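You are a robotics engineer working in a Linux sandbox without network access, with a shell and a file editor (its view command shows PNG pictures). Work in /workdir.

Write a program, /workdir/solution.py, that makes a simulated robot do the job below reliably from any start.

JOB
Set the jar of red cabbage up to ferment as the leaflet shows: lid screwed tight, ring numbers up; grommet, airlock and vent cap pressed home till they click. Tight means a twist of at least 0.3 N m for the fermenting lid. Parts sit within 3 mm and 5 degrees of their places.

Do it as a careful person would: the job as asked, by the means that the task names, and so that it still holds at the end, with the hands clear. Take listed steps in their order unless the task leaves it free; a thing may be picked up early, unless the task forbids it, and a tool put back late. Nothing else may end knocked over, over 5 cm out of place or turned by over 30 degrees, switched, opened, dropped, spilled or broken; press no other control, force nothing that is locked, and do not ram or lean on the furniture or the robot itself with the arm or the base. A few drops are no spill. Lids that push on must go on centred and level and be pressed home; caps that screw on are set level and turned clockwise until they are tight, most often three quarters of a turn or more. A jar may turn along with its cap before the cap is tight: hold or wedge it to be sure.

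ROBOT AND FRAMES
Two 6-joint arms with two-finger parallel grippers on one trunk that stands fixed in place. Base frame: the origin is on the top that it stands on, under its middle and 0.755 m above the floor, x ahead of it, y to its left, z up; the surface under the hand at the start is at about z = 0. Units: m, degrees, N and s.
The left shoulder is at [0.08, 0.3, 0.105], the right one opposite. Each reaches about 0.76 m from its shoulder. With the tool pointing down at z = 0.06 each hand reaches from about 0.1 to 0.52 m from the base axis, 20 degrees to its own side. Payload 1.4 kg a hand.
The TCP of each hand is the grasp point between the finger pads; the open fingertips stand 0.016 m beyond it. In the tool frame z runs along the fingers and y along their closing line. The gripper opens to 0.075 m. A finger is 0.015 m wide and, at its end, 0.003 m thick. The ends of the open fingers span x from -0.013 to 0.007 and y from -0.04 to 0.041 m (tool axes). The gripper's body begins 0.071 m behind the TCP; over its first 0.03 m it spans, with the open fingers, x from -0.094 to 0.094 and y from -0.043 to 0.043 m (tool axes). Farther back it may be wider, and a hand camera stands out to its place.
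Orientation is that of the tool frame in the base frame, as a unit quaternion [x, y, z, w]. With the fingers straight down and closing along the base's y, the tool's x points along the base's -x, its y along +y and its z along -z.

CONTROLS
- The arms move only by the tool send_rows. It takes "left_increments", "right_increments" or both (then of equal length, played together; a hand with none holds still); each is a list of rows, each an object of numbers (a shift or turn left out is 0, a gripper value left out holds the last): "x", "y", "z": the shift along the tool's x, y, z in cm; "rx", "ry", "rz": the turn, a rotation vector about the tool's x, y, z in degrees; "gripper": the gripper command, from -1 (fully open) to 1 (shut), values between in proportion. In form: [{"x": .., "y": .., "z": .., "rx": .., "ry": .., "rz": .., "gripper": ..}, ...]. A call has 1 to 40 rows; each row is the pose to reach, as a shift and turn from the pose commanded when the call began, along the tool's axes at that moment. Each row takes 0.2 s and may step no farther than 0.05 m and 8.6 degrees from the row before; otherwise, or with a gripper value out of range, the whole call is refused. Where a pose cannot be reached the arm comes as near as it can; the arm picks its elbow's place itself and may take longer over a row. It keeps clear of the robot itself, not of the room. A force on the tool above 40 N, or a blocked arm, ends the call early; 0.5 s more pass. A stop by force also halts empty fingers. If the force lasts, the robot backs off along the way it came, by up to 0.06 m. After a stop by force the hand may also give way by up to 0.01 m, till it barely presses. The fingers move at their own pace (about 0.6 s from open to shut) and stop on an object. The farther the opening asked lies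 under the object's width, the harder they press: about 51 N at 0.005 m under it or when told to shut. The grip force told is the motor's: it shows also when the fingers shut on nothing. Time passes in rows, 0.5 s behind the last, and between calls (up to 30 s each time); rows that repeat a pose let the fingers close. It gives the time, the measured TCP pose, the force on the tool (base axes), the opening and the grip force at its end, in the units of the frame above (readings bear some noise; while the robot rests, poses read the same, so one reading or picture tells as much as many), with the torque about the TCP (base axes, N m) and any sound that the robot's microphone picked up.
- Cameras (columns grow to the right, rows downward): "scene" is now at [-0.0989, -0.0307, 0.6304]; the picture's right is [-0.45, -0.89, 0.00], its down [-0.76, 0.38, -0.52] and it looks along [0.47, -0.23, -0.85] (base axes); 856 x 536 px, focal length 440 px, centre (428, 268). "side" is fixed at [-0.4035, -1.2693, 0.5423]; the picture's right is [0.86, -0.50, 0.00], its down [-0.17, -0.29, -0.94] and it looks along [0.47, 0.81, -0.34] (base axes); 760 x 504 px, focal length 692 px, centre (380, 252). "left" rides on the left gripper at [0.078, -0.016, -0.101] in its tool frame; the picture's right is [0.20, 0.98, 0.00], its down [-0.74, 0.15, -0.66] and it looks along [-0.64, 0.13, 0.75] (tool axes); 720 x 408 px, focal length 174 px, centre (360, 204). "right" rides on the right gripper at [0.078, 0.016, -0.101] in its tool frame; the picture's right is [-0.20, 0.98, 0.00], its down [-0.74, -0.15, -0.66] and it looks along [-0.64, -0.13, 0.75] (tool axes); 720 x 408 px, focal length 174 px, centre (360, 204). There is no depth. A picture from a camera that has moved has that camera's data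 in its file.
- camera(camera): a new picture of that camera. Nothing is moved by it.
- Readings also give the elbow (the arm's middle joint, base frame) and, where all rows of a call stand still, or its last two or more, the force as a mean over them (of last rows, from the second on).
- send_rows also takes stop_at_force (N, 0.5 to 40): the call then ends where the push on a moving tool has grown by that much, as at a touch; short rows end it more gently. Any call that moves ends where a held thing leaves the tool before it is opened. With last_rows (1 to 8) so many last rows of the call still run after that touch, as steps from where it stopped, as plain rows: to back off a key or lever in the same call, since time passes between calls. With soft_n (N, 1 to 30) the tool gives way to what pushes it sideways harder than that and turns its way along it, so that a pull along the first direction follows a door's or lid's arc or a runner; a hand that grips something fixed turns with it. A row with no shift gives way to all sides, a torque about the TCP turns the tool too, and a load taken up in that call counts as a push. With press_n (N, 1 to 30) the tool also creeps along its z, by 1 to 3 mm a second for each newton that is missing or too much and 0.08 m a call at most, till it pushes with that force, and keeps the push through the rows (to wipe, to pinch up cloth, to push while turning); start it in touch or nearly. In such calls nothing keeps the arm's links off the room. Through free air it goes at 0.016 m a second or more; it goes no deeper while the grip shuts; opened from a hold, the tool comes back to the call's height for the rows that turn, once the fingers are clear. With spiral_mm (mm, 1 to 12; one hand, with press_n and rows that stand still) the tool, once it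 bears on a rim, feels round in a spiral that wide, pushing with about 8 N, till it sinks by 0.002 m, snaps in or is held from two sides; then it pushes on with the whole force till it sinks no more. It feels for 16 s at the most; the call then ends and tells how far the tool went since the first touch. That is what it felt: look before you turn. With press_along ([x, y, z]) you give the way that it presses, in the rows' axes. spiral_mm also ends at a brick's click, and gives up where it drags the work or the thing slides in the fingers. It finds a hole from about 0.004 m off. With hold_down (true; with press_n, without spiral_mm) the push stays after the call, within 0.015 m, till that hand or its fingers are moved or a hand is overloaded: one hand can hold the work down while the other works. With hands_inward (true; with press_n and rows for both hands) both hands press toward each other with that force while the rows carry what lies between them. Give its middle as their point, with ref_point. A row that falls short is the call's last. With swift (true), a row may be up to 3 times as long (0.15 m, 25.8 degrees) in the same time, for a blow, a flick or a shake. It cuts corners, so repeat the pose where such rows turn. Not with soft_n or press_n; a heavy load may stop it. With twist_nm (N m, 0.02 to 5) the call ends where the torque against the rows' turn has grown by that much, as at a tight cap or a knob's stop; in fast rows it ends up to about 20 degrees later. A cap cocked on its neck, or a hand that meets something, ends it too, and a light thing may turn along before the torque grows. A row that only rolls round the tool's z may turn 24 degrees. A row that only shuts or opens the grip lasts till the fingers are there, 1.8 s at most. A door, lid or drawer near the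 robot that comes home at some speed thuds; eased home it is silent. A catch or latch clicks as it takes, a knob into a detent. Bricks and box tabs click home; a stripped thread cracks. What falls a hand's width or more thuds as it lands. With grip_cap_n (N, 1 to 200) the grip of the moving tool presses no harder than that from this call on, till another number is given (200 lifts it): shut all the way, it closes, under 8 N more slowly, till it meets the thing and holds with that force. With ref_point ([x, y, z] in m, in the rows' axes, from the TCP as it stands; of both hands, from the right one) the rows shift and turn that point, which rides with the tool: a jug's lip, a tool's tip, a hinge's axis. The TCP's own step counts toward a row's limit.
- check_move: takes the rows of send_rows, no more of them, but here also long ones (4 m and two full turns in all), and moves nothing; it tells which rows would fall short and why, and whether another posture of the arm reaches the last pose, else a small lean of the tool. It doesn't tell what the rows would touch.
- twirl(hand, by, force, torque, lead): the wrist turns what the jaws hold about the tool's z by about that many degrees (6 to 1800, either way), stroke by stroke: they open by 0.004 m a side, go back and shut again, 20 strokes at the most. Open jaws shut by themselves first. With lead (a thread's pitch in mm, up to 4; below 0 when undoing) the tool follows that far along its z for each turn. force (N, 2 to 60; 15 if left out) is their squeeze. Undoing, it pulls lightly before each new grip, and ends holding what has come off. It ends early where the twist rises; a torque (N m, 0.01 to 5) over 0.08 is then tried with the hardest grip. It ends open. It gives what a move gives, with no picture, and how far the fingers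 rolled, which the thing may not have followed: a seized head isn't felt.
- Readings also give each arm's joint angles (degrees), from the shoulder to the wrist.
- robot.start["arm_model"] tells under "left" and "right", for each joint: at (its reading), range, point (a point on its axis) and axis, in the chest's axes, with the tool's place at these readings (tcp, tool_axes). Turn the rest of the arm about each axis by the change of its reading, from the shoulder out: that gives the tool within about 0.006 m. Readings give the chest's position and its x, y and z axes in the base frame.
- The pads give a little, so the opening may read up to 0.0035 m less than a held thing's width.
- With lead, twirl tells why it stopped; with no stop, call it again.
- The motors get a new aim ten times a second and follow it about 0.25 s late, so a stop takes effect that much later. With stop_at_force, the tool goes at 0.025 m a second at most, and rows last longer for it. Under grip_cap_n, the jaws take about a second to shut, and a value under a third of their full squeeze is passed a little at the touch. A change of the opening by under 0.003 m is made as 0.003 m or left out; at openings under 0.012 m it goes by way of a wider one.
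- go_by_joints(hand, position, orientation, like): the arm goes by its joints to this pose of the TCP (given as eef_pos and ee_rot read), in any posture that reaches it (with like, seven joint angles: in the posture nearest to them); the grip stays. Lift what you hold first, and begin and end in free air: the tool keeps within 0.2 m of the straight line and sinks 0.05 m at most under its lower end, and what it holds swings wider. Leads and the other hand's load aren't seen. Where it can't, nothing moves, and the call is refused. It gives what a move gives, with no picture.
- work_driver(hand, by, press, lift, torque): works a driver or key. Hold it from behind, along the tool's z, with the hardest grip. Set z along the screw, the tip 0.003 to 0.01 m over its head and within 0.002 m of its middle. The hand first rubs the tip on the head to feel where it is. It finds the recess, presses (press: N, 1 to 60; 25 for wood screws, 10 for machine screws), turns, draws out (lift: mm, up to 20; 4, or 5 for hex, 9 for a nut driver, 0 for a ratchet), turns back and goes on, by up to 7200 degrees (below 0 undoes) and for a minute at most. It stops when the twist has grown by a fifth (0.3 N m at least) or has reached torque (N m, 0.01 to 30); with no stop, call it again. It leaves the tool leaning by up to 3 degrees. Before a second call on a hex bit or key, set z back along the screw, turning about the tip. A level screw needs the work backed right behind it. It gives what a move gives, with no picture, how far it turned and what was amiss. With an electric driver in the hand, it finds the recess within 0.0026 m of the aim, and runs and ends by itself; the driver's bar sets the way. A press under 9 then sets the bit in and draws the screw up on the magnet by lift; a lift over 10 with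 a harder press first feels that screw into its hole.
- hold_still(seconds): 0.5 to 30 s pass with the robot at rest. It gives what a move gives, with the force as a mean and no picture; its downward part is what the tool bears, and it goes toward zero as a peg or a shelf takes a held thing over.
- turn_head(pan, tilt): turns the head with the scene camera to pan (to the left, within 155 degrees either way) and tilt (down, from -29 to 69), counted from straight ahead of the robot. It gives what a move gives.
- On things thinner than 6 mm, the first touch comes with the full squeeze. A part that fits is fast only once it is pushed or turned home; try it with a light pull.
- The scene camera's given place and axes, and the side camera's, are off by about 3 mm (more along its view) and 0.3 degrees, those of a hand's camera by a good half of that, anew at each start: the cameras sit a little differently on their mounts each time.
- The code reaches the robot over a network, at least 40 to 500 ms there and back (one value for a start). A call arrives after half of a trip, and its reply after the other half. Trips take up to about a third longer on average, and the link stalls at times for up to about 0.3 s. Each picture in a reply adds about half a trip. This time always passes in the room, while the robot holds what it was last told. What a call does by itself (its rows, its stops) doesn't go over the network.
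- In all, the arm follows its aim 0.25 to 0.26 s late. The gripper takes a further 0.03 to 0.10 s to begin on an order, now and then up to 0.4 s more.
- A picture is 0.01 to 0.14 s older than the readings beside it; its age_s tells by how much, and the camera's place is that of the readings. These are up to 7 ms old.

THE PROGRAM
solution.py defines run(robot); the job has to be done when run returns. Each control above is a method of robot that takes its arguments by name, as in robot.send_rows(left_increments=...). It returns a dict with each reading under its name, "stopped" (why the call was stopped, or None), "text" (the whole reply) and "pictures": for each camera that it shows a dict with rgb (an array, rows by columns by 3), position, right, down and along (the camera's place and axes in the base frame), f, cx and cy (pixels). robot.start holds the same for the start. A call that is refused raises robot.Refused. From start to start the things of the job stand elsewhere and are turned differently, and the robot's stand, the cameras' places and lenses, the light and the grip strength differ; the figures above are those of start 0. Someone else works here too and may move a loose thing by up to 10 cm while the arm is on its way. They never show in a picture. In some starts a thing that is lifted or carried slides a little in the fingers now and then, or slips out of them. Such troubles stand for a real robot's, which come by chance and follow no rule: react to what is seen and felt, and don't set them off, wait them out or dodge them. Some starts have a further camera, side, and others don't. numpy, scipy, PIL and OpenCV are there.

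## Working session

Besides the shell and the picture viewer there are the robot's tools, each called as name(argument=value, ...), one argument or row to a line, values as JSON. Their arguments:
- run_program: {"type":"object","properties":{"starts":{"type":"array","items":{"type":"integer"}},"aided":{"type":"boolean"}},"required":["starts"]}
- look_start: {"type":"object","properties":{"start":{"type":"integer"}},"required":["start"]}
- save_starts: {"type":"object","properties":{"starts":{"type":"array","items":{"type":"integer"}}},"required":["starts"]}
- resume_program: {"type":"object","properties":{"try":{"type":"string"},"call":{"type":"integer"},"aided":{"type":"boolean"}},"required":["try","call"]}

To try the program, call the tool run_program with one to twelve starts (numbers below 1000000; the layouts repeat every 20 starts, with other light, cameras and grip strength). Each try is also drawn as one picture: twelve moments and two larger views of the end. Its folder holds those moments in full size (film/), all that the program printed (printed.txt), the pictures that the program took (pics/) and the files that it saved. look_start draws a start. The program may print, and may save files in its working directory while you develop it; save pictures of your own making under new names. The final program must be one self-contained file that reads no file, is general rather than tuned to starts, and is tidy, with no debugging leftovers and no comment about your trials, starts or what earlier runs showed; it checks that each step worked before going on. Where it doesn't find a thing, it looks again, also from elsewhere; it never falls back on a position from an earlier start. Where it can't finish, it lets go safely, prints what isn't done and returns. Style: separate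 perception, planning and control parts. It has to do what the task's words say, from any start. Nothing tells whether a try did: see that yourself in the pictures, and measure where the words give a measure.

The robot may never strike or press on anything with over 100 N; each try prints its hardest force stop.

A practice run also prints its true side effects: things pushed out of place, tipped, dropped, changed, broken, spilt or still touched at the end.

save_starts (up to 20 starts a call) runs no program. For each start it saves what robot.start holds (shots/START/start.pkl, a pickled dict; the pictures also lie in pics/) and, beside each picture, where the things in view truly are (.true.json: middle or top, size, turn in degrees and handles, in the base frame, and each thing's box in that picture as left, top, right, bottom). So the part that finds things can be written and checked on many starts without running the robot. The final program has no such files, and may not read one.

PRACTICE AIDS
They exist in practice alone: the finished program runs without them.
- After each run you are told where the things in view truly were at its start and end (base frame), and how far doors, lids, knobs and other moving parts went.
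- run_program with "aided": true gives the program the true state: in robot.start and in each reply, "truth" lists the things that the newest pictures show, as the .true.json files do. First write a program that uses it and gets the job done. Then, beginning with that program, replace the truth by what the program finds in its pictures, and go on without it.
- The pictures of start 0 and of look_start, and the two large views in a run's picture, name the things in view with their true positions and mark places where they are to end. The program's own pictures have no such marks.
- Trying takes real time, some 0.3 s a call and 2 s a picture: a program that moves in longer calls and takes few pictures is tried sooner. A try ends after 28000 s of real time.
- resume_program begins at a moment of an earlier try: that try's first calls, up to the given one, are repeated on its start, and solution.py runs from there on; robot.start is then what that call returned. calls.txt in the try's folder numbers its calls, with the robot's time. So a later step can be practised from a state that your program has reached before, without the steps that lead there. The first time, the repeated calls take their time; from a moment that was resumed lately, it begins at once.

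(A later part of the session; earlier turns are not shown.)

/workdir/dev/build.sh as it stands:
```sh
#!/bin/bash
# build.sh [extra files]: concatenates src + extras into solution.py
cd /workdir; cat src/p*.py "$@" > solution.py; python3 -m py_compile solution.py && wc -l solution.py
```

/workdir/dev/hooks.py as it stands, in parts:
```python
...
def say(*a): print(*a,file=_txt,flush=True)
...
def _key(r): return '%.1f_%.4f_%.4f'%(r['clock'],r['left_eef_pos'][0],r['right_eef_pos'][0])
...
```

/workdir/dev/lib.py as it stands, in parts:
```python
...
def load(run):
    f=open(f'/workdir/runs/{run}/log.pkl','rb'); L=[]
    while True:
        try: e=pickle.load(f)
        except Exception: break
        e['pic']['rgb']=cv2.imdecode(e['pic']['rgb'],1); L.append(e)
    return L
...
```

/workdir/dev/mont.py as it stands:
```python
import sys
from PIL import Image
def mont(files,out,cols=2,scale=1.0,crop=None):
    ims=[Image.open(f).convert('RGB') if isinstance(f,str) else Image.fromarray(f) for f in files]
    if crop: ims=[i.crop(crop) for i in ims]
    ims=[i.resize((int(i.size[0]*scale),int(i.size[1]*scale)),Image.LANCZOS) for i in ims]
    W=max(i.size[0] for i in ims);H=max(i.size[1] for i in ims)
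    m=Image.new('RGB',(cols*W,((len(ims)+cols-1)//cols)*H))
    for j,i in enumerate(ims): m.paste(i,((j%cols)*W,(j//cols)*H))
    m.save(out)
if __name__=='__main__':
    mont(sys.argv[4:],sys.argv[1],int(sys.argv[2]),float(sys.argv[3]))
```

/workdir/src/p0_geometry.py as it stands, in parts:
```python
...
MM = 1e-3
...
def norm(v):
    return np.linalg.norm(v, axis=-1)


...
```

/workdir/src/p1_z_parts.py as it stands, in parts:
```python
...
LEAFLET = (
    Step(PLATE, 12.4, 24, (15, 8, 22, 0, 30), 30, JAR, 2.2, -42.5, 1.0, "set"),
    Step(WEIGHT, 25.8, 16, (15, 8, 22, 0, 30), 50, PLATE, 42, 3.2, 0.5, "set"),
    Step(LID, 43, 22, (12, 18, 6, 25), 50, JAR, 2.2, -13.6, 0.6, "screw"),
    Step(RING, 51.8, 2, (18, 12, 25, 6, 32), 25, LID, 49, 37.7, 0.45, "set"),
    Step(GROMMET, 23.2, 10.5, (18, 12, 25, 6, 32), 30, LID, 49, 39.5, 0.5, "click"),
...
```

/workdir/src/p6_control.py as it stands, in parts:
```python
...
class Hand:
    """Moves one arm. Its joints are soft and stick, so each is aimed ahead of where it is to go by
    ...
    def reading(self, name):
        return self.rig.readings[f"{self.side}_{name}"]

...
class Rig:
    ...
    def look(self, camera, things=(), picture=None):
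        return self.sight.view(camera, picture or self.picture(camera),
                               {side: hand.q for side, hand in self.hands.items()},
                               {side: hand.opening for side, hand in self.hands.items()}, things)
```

View /workdir/start0/pics/000_scene.png

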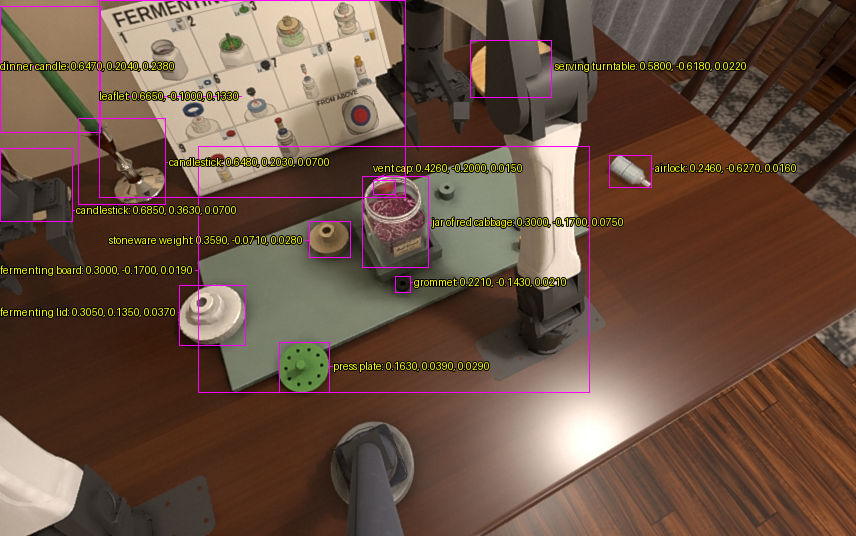

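View /workdir/v/leaf.png

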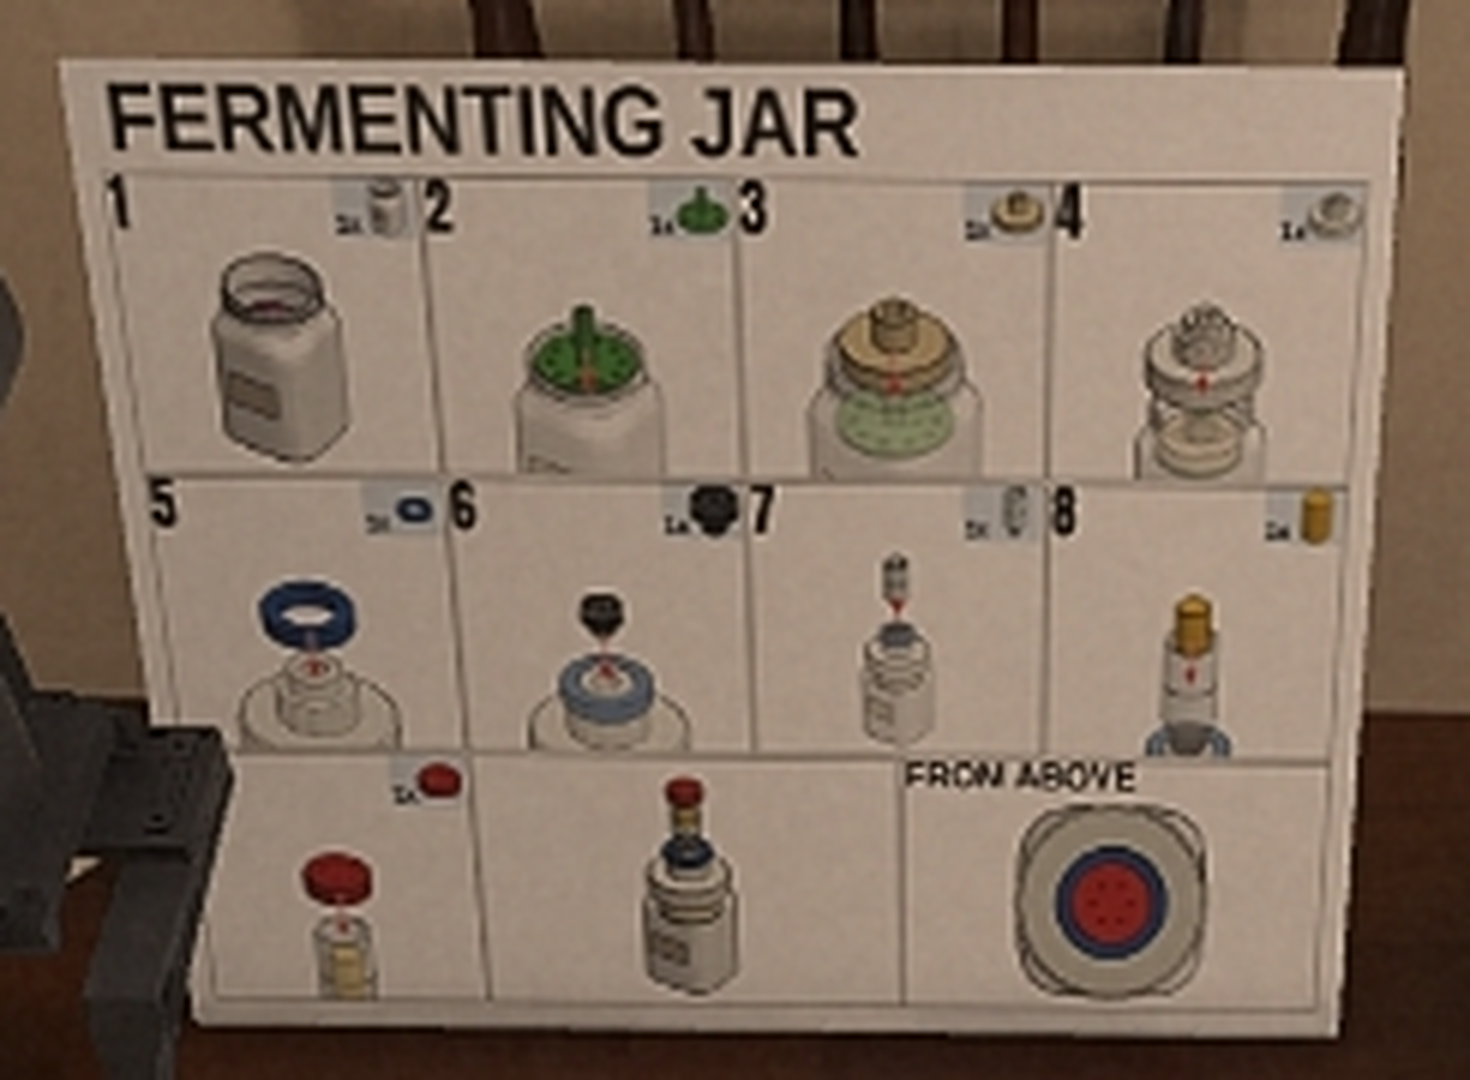

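View /workdir/runs/017_start9/film.png

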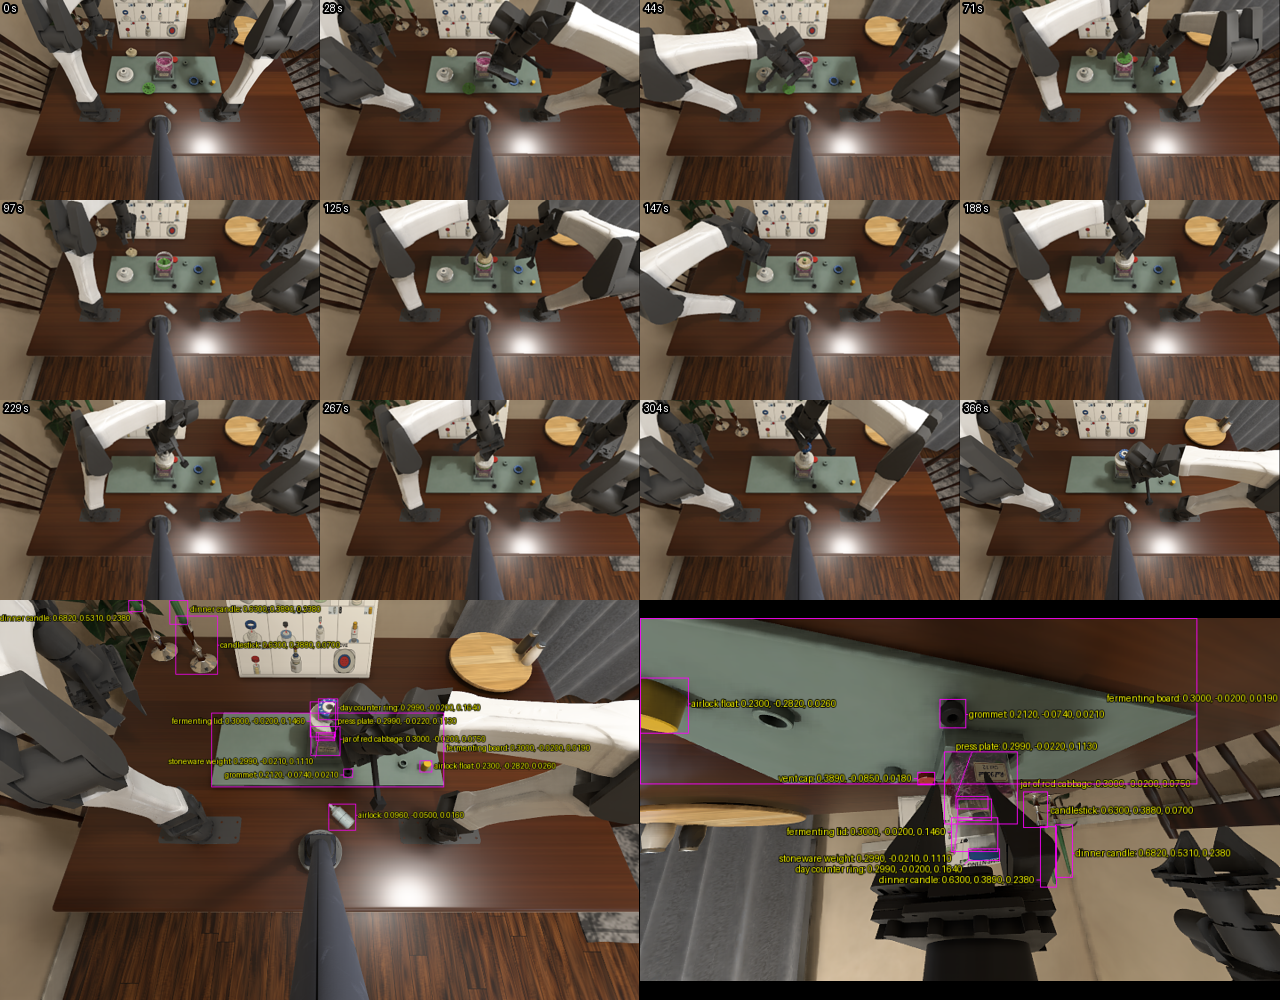

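```bash
cd /workdir && cat > dev/e8.py <<'E'
_grip=Hand.grip
def _g(self,opening,force=200):
    if opening==0 and _G['tag']=='grommet':
        for f in (3,5,8,12):
            _grip(self,0,f); say('  grip cap',f,'open %.1f force %.1f'%(self.opening/MM,self.reading('grasp_force')))
            if f in (3,12): _G['room'].look(self.side)
        LEAFLET[4].width=self.opening+1*MM
        return
    _grip(self,opening,force)
Hand.grip=_g
E
dev/build.sh dev/hooks.py dev/e8.py
```

```text
2102 solution.py
```

resume_program(
  try="017_start9",
  call=240,
  aided=true,
)

```text
start 9: the program crashed; ended at 341 s after 0 calls; force stops 0; side effects: none; picture: runs/018_start9/film.png
truly, at the start (base frame, m): press plate middle [0.203, 0.06, 0.033], turned 171.0 degrees; stoneware weight middle [0.445, 0.172, 0.022], turned 83.0 degrees; day counter ring middle [0.246, -0.184, 0.017], turned -170.0 degrees; airlock float middle [0.23, -0.282, 0.026], turned -123.0 degrees; fermenting lid middle [0.281, 0.192, 0.037], turned 143.0 degrees; grommet middle [0.211, -0.076, 0.021], turned -19.0 degrees; airlock middle [0.096, -0.05, 0.016], turned 134.0 degrees; vent cap middle [0.389, -0.085, 0.018], turned -31.0 degrees; candlestick middle [0.63, 0.388, 0.07], turned -96.0 degrees; dinner candle middle [0.63, 0.389, 0.238], turned 88.0 degrees; jar of red cabbage middle [0.3, -0.02, 0.075], turned -90.0 degrees; fermenting board middle [0.3, -0.02, 0.019], turned -90.0 degrees; leaflet middle [0.665, 0.05, 0.133], turned -90.0 degrees; serving turntable middle [0.625, -0.556, 0.022], turned to -0.0 degrees (shut 0.0, open 360.0); candlestick middle [0.682, 0.529, 0.07], turned -88.0 degrees; dinner candle middle [0.682, 0.531, 0.238], turned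 96.0 degrees
truly, at the end (base frame, m): press plate middle [0.299, -0.022, 0.113], turned 167.0 degrees; stoneware weight middle [0.299, -0.021, 0.111], turned 38.0 degrees; day counter ring middle [0.299, -0.02, 0.164], turned -149.0 degrees; airlock float middle [0.23, -0.282, 0.026], turned -123.0 degrees; fermenting lid middle [0.3, -0.02, 0.146], turned -7.0 degrees; grommet middle [0.211, -0.076, 0.021], turned -19.0 degrees; airlock middle [0.096, -0.05, 0.016], turned 134.0 degrees; vent cap middle [0.389, -0.085, 0.018], turned -31.0 degrees; jar of red cabbage middle [0.3, -0.02, 0.075], turned -93.0 degrees; fermenting board middle [0.3, -0.02, 0.019], turned -90.0 degrees; leaflet middle [0.665, 0.05, 0.133], turned -90.0 degrees
truly, parts that move: serving turntable turns from 0 (shut) to 360 (open) degrees: -0 at the start, -0 to -0 on the way, -0 at the end
Traceback (most recent call last):
  File "solution.py", line 1993, in run
    room = prepare(robot)
  File "solution.py", line 2054, in prepare
    d=_pk.load(open(glob.glob('/workdir/runs/*/state_%s.pkl'%_key(robot.start))[0],'rb'))
                    ~~~~~~~~~~~~~~~~~~~~~~~~~~~~~~~~~~~~~~~~~~~~~~~~~~~~~~~~~~~^^^
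IndexError: list index out of range
```

```bash
cd /workdir && python3 - <<'E'
s=open('dev/hooks.py').read()
s=s.replace("""    d=_pk.load(open(glob.glob('/workdir/runs/*/state_%s.pkl'%_key(robot.start))[0],'rb'))
""","""    num=lambda k: np.array([float(x) for x in k.split('_')])*(.002,1,1)
    f=min(glob.glob('/workdir/runs/*/state_*.pkl'),key=lambda f: norm(num(f.split('state_')[1][:-4])-num(_key(robot.start))))
    say('resumed',_key(robot.start),f); d=_pk.load(open(f,'rb'))
""")
open('dev/hooks.py','w').write(s)
E
dev/build.sh dev/hooks.py dev/e8.py
```

```text
2104 solution.py
```

resume_program(
  try="017_start9",
  call=240,
  aided=true,
)

```text
start 9: the program ran to its end; ended at 501 s after 141 calls; force stops 0; side effects: kraut airlock is still touched; picture: runs/019_start9/film.png
truly, at the start (base frame, m): press plate middle [0.203, 0.06, 0.033], turned 171.0 degrees; stoneware weight middle [0.445, 0.172, 0.022], turned 83.0 degrees; day counter ring middle [0.246, -0.184, 0.017], turned -170.0 degrees; airlock float middle [0.23, -0.282, 0.026], turned -123.0 degrees; fermenting lid middle [0.281, 0.192, 0.037], turned 143.0 degrees; grommet middle [0.211, -0.076, 0.021], turned -19.0 degrees; airlock middle [0.096, -0.05, 0.016], turned 134.0 degrees; vent cap middle [0.389, -0.085, 0.018], turned -31.0 degrees; candlestick middle [0.63, 0.388, 0.07], turned -96.0 degrees; dinner candle middle [0.63, 0.389, 0.238], turned 88.0 degrees; jar of red cabbage middle [0.3, -0.02, 0.075], turned -90.0 degrees; fermenting board middle [0.3, -0.02, 0.019], turned -90.0 degrees; leaflet middle [0.665, 0.05, 0.133], turned -90.0 degrees; serving turntable middle [0.625, -0.556, 0.022], turned to -0.0 degrees (shut 0.0, open 360.0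); candlestick middle [0.682, 0.529, 0.07], turned -88.0 degrees; dinner candle middle [0.682, 0.531, 0.238], turned 96.0 degrees
truly, at the end (base frame, m): press plate middle [0.299, -0.021, 0.113], turned 167.0 degrees; stoneware weight middle [0.299, -0.021, 0.111], turned 38.0 degrees; day counter ring middle [0.299, -0.02, 0.164], turned -148.0 degrees; airlock float middle [0.23, -0.282, 0.026], turned -123.0 degrees; fermenting lid middle [0.3, -0.02, 0.146], turned -7.0 degrees; grommet middle [0.3, -0.02, 0.172], turned 3.0 degrees; airlock middle [0.305, -0.017, 0.22], turned -22.0 degrees; vent cap middle [0.389, -0.085, 0.018], turned -31.0 degrees; jar of red cabbage middle [0.3, -0.02, 0.075], turned -93.0 degrees; fermenting board middle [0.3, -0.02, 0.019], turned -90.0 degrees; leaflet middle [0.665, 0.05, 0.133], turned -90.0 degrees
truly, parts that move: serving turntable turns from 0 (shut) to 360 (open) degrees: -0 at the start, -0 to -0 on the way, -0 at the end
Not done: airlock (the airlock does not go in)
```

```bash
cd /workdir; cut -c1-200 runs/019_start9/log.txt
```

```text
resumed 341.0_0.2767_0.2896 /workdir/runs/017_start9/state_341.0_0.2766_0.2897.pkl
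== grommet t=341 call 242 cpu 0
grasp right lean 32 cost 5.5
  look c245 pics [0] grommet q0.83 (m0.76 s0.87 sh1.0) at [-89.7 -56.   20.6] tilt 0.3 | true [-89. -56.  21.] tilt 0
  look c248 pics [1, 0] grommet q0.73 (m0.59 s0.82 sh2.0) at [-88.9 -55.7  20.4] tilt 4.5 | true [-89. -56.  21.] tilt 0
  at grasp [-0.44  0.74 -1.5   0.11  0.38 -0.13]
  look c250 pics [2, 0, 1] grommet q0.66 (m0.53 s0.74 sh3.0) at [-89.8 -56.3  20.8] tilt 1.0 | true [-89. -56.  21.] tilt 0
  at grasp [ 0.09 -0.22 -0.47 -0.54 -2.84  0.43]
  grip cap 3 open 19.6 force 4.1
  grip cap 5 open 19.6 force 3.9
  grip cap 8 open 15.9 force 11.3
  grip cap 12 open 15.9 force 10.5
  closed 15.9 force 10.5
  lifted c262 pics [5] grommet q0.40 (m0.38 s0.52 sh0.7) at [-87.1 -52.3  73.3] tilt 3.5 | true [-88. -56.  74.] tilt 3 moved [ 4.92  0.86 -2.   -1.88  3.9 ]
  watcher left
  measure c267 pics [6, 7] grommet q0.53 (m0.35 s0.64 sh1.6) at [ -0.8  -3.6 190. ] tilt 3.1 | true [  0.  -3. 191.] tilt 3 moved [-3.49 -1.85  0.94 -0.29 -3.32]
       lid q0.78 (m0.79 s0.77 sh1.4) at [ -0.2   0.3 144.8] tilt 0.4 | true [  0.   0. 146.] tilt 0
  offset [-0.04 -3.67 61.18] entry 49.0 tilt 2.9
  poised [-0.32  0.44 -0.   -0.06  0.12  0.12  0.  ]
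  measure c271 pics [8, 9] grommet q0.56 (m0.43 s0.64 sh1.6) at [  1.   -1.4 181.1] tilt 1.0 | true [  1.  -1. 182.] tilt 1 moved [-0.23 -0.22 -0.13 -0.56  0.6 ]
       lid q0.77 (m0.77 s0.77 sh1.3) at [ -0.1   0.5 144.9] tilt 0.5 | true [  0.   0. 146.] tilt 0
  offset [ 1.37 -2.06 52.13] entry 49.0 tilt 0.8
  poised [-0.28 -0.05 -0.   -0.01  0.28  0.17  0.  ]
  lowered [ 0.48  0.45 46.68] [-2.7, -0.7, 0.1]
  measure c280 pics [10, 11] grommet q0.55 (m0.33 s0.70 sh1.2) at [  0.4   1.6 175.8] tilt 1.1 | true [  0.   2. 177.] tilt 1 moved [ 0.28  0.02 -0.17 -0.6  -0.35]
       lid q0.77 (m0.76 s0.78 sh1.3) at [  0.5   0.6 145.1] tilt 0.6 | true [  0.   0. 146.] tilt 0
  offset [ 0.05  0.76 46.77] entry 49.0 tilt 1.3
  down [ 0.76 -0.51 41.85] [-0.3, 1.0, 1.6]
  pushed 3 [ 0.86 -0.93 41.39] [-1.4, -1.5, 0.9] open 22.9
  pushed 5 [ 0.32 -0.47 40.98] [-1.7, -2.2, 4.7] open 22.9
  measure c285 pics [12, 13] grommet q0.61 (m0.40 s0.77 sh1.0) at [  0.8   0.7 171.1] tilt 2.1 | true [  0.   1. 172.] tilt 0 moved [-0.03 -0.17  0.09 -1.1   1.66]
       lid q0.73 (m0.73 s0.73 sh1.3) at [  0.9   0.8 145.1] tilt 0.7 | true [  0.   0. 146.] tilt 0
  offset [ 0.17 -0.36 42.01] entry 49.0 tilt 2.1
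  pushed 9 [ 1.07 -1.42 41.3 ] [1.0, 1.5, 10.6] open 22.9
  pushed 13 [-0.32 -2.67 36.93] [1.3, 1.0, 11.7] open 23.3
  pushed 17 [-1.13 -3.12 35.31] [0.1, -1.1, 15.4] open 23.3
  pushed 21 [-1.47 -4.68 29.13] [0.6, 0.2, 21.3] open 23.3
  pushed 25 [-0.4  -5.44 28.17] [-1.1, -0.3, 26.5] open 23.3
  pushed 29 [-0.4  -5.84 27.31] [-1.0, -0.7, 31.7] open 23.3
  pushed 33 [ 0.02 -7.28 26.36] [-1.5, -0.8, 35.0] open 23.3
  pic 14 right fit 0.23
  measure c294 pics [14, 15] grommet q0.34 (m0.35 s0.77 sh0.1) at [ -0.6  -6.5 159.2] tilt 3.8 | true [  0.   0. 172.] tilt 1 moved [ 0.92  0.93  4.2  -0.98  1.69]
       lid q0.44 (m0.36 s0.49 sh1.2) at [  2.5   0.5 144.5] tilt 1.0 | true [  0.   0. 146.] tilt 0
  offset [-3.   -7.59 30.72] entry 49.0 tilt 3.4
  inspect c299 pics [16, 17] grommet q0.74 (m0.66 s0.80 sh1.5) at [  2.    0.9 171.9] tilt 2.0 | true [  0.   0. 172.] tilt 0
       lid q0.80 (m0.73 s0.86 sh1.3) at [  2.    1.  145.5] tilt 0.8 | true [  0.   0. 146.] tilt 0
  ended [ 0.52 -0.34 42.36] seat 39.5 tilt 1.5
== airlock t=412 call 299 cpu 4
grasp right lean -75 cost 5.2
  look c302 pics [18] airlock q0.68 (m0.69 s0.68 sh1.0) at [-202.8  -30.    16.2] tilt 90.2 | true [-204.  -30.   16.] tilt 90
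  look c305 pics [19, 18] airlock q0.65 (m0.66 s0.65 sh2.0) at [-204.2  -28.4   16.4] tilt 90.1 | true [-204.  -30.   16.] tilt 90
  at grasp [-0.76 -0.47 -0.35  0.56  0.11 -0.19]
  look c307 pics [20, 18, 19] airlock q0.56 (m0.59 s0.53 sh3.0) at [-203.8  -27.9   14.9] tilt 91.9 | true [-204.  -30.   16.] tilt 90
  at grasp [-0.2  -0.13 -0.02  1.16  2.11  0.07]
  closed 31.1 force 27.8
  lifted c314 pics [21] airlock q0.54 (m0.59 s0.55 sh0.9) at [-196.8  -36.4   67.7] tilt 92.5 | true [-198.  -36.   69.] tilt 90 moved [ 0.18 -1.79 -0.78  1.95 -0.54]
  watcher left
  measure c319 pics [22, 23] airlock q0.58 (m0.41 s0.70 sh1.9) at [  5.7  -1.1 232.6] tilt 3.9 | true [  5.   0. 231.] tilt 3 moved [ 4.01  1.95  3.71 -2.48  2.81]
       grommet q0.67 (m0.46 s0.80 sh1.5) at [  0.3   0.5 173.4] tilt 0.8 | true [  0.   0. 172.] tilt 0
  offset [ 2.97 -0.26 29.32] entry 17.0 tilt 3.4
  poised [ 0.54  0.1  -0.   -0.01  0.32  0.1   0.  ]
  measure c323 pics [24, 25] airlock q0.59 (m0.44 s0.68 sh1.9) at [ -0.3  -0.3 224. ] tilt 1.7 | true [ -1.   1. 222.] tilt 1 moved [1.27 0.27 1.1  0.51 1.05]
       grommet q0.62 (m0.42 s0.75 sh1.4) at [  0.5   0.9 173.5] tilt 0.9 | true [  0.   0. 172.] tilt 0
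  offset [-1.27  0.06 20.44] entry 17.0 tilt 1.0
  poised [ 0.4  -0.3  -0.01 -0.11  0.1  -0.21 -0.  ]
  lowered [ 1.33  1.21 14.87] [-3.0, -0.6, 0.8]
  measure c326 pics [26, 27] airlock q0.56 (m0.40 s0.67 sh1.8) at [  2.6   0.8 218.7] tilt 1.6 | true [  2.   2. 217.] tilt 1 moved [-0.82 -0.29 -0.54 -0.15 -0.86]
       grommet q0.65 (m0.37 s0.84 sh1.3) at [  0.5   1.1 173.4] tilt 1.2 | true [  0.   1. 172.] tilt 0
  offset [ 0.9   0.14 15.26] entry 17.0 tilt 0.7
  poised [ 0.27  0.19 -0.01  0.12  0.13 -0.17 -0.  ]
  lowered [ 0.81 -0.19 15.02] [-0.3, -1.2, 1.8]
  measure c333 pics [28, 29] airlock q0.58 (m0.40 s0.70 sh1.8) at [  2.6   0.9 218.1] tilt 2.2 | true [  2.   2. 217.] tilt 2 moved [ 0.02  0.04 -0.04 -0.19 -0.14]
       grommet q0.66 (m0.37 s0.86 sh1.3) at [  0.4   1.2 173.3] tilt 1.8 | true [  0.   1. 172.] tilt 0
  offset [ 0.59 -0.04 14.84] entry 17.0 tilt 0.8
  poised [ 0.46  0.   -0.02  0.22  0.08 -0.22 -0.  ]
  lowered [ 0.93  0.28 15.09] [-1.3, -1.3, 1.4]
  measure c337 pics [30, 31] airlock q0.59 (m0.40 s0.72 sh1.8) at [  3.    1.1 218.5] tilt 2.3 | true [  2.   2. 217.] tilt 2 moved [-0.2  -0.18 -0.23  0.25  0.05]
       grommet q0.67 (m0.35 s0.88 sh1.3) at [  0.4   1.2 173.3] tilt 2.2 | true [  0.   1. 172.] tilt 0
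  offset [ 0.83  0.17 15.33] entry 17.0 tilt 1.3
  poised [ 0.38  0.04 -0.02 -0.11  0.11 -0.52  0.  ]
  lowered [ 0.66  0.59 15.57] [0.3, -1.6, 1.4]
  measure c347 pics [32, 33] airlock q0.55 (m0.45 s0.62 sh1.8) at [  4.1   1.6 218.3] tilt 3.9 | true [  3.   2. 217.] tilt 4 moved [-0.5   1.22 -0.09  2.25  1.14]
       grommet q0.62 (m0.35 s0.80 sh1.3) at [ -0.    1.1 173.1] tilt 2.3 | true [  0.   1. 172.] tilt 1
  offset [ 2.48  2.69 15.42] entry 17.0 tilt 4.1
  poised [-0.41 -0.05  0.02  0.38  0.01 -0.25  0.  ]
  lowered [ 2.03  0.52 15.24] [-1.7, -0.7, -0.5]
  measure c356 pics [34, 35] airlock q0.53 (m0.43 s0.60 sh1.8) at [  3.9   1.3 218.3] tilt 2.4 | true [  3.   1. 217.] tilt 4 moved [-0.11 -0.01  0.07 -0.66 -0.08]
       grommet q0.63 (m0.36 s0.81 sh1.3) at [ -0.3   0.6 172.8] tilt 2.6 | true [  0.   1. 172.] tilt 0
  offset [ 2.29  0.65 15.59] entry 17.0 tilt 0.8
  poised [-0.44  0.27  0.01  0.32  0.02 -0.1   0.  ]
  lowered [ 1.54  0.4  15.16] [-4.2, 0.6, -0.8]
  measure c365 pics [36, 37] airlock q0.58 (m0.44 s0.67 sh1.8) at [  3.6   1.5 217.6] tilt 2.5 | true [  2.   1. 216.] tilt 4 moved [0.01 0.2  0.07 0.36 0.85]
       grommet q0.59 (m0.33 s0.77 sh1.2) at [ -0.3   0.7 172.8] tilt 2.9 | true [  0.   1. 172.] tilt 0
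  offset [ 1.94  0.99 14.92] entry 17.0 tilt 1.1
  poised [-0.07 -0.54  0.01 -0.15  0.04 -0.26  0.  ]
  lowered [ 1.53  1.23 15.02] [-1.3, 0.6, 0.6]
  measure c372 pics [38, 39] airlock q0.53 (m0.44 s0.59 sh1.8) at [  3.7   1.6 217.9] tilt 4.0 | true [  3.   2. 217.] tilt 5 moved [-0.6  -0.56 -0.62 -0.53 -0.85]
       grommet q0.59 (m0.32 s0.77 sh1.3) at [ -0.3   0.7 172.8] tilt 2.9 | true [  0.   1. 172.] tilt 0
  offset [ 0.98  0.38 15.26] entry 17.0 tilt 1.1
  poised [-2.37 -1.29  0.13  0.01 -0.1  -0.17  0.01]
  lowered [ 4.1   2.35 17.17] [-1.5, -1.2, 1.0]
  measure c382 pics [40, 41] airlock q0.54 (m0.43 s0.62 sh1.9) at [  5.7   3.  219.8] tilt 2.6 | true [  5.   3. 218.] tilt 4 moved [0.41 0.06 0.37 0.29 0.54]
       grommet q0.61 (m0.33 s0.80 sh1.3) at [  0.3   1.1 173. ] tilt 3.2 | true [  0.   1. 172.] tilt 0
  offset [ 3.32  2.23 17.02] entry 17.0 tilt 1.5
TROUBLE the airlock does not go in
```

```bash
cd /workdir && cp -r src /tmp/src_bak1 && python3 - <<'E'
import sys; sys.argv=['x']
exec(open('dev/lib.py').read())
for e in load('019_start9')[:18]: print(e['cam'],e['last']['clock'],e['last']['right_grip_width'],e['last']['right_grasp_force'])
E
sed -n '241,300p' runs/019_start9/calls.txt | tr '\n' ';'; ls runs/019_start9/*.pkl
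```

```text
right 348.6 0.0618 0.1
right 352.6 0.0407 0.1
right 354.6 0.0407 0.0
right 361.3 0.0196 4.1
right 365.3 0.0159 10.5
right 367.8 0.0159 11.6
right 378.9 0.0229 13.2
left 378.9 0.0229 13.2
right 382.0 0.0229 14.3
left 382.0 0.0229 14.3
right 389.1 0.0229 14.6
left 389.1 0.0229 14.6
right 394.1 0.0229 14.1
left 394.1 0.0229 14.1
right 404.8 0.0233 14.9
left 404.8 0.0233 14.9
right 411.8 0.0274 0.0
left 411.8 0.0274 0.0
241 345.7 s send_rows;242 348.6 s send_rows;243 348.7 s camera;244 350.6 s send_rows;245 352.6 s send_rows;246 352.8 s camera;247 354.6 s send_rows;248 354.8 s camera;249 356.1 s send_rows;250 357.0 s send_rows;251 357.8 s send_rows;252 358.7 s send_rows;253 361.3 s send_rows;254 361.5 s camera;255 362.8 s send_rows;256 364.0 s send_rows;257 365.3 s send_rows;258 365.4 s camera;259 367.8 s send_rows;260 367.9 s camera;261 372.3 s send_rows;262 376.8 s send_rows;263 378.9 s send_rows;264 379.1 s camera;265 379.4 s camera;266 381.2 s send_rows;267 382.0 s send_rows;268 382.2 s camera;269 382.5 s camera;270 383.5 s send_rows;271 384.4 s send_rows;272 385.2 s send_rows;273 386.1 s send_rows;274 387.0 s send_rows;275 387.8 s send_rows;276 389.1 s send_rows;277 389.2 s camera;278 389.5 s camera;279 391.4 s send_rows;280 392.8 s send_rows;281 394.1 s send_rows;282 394.2 s camera;283 394.5 s camera;284 396.1 s send_rows;285 397.6 s send_rows;286 399.0 s send_rows;287 400.4 s send_rows;288 401.9 s send_rows;289 403.3 s send_rows;290 404.8 s send_rows;291 405.0 s camera;292 405.2 s camera;293 408.5 s send_rows;294 409.7 s send_rows;295 411.8 s send_rows;296 411.9 s camera;297 412.2 s camera;298 416.5 s send_rows;299 420.0 s send_rows;300 420.1 s camera;runs/019_start9/fits.pkl
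runs/019_start9/log.pkl
runs/019_start9/start.pkl
runs/019_start9/state_341.0_0.2767_0.2896.pkl
runs/019_start9/state_411.8_0.3250_0.3054.pkl
```

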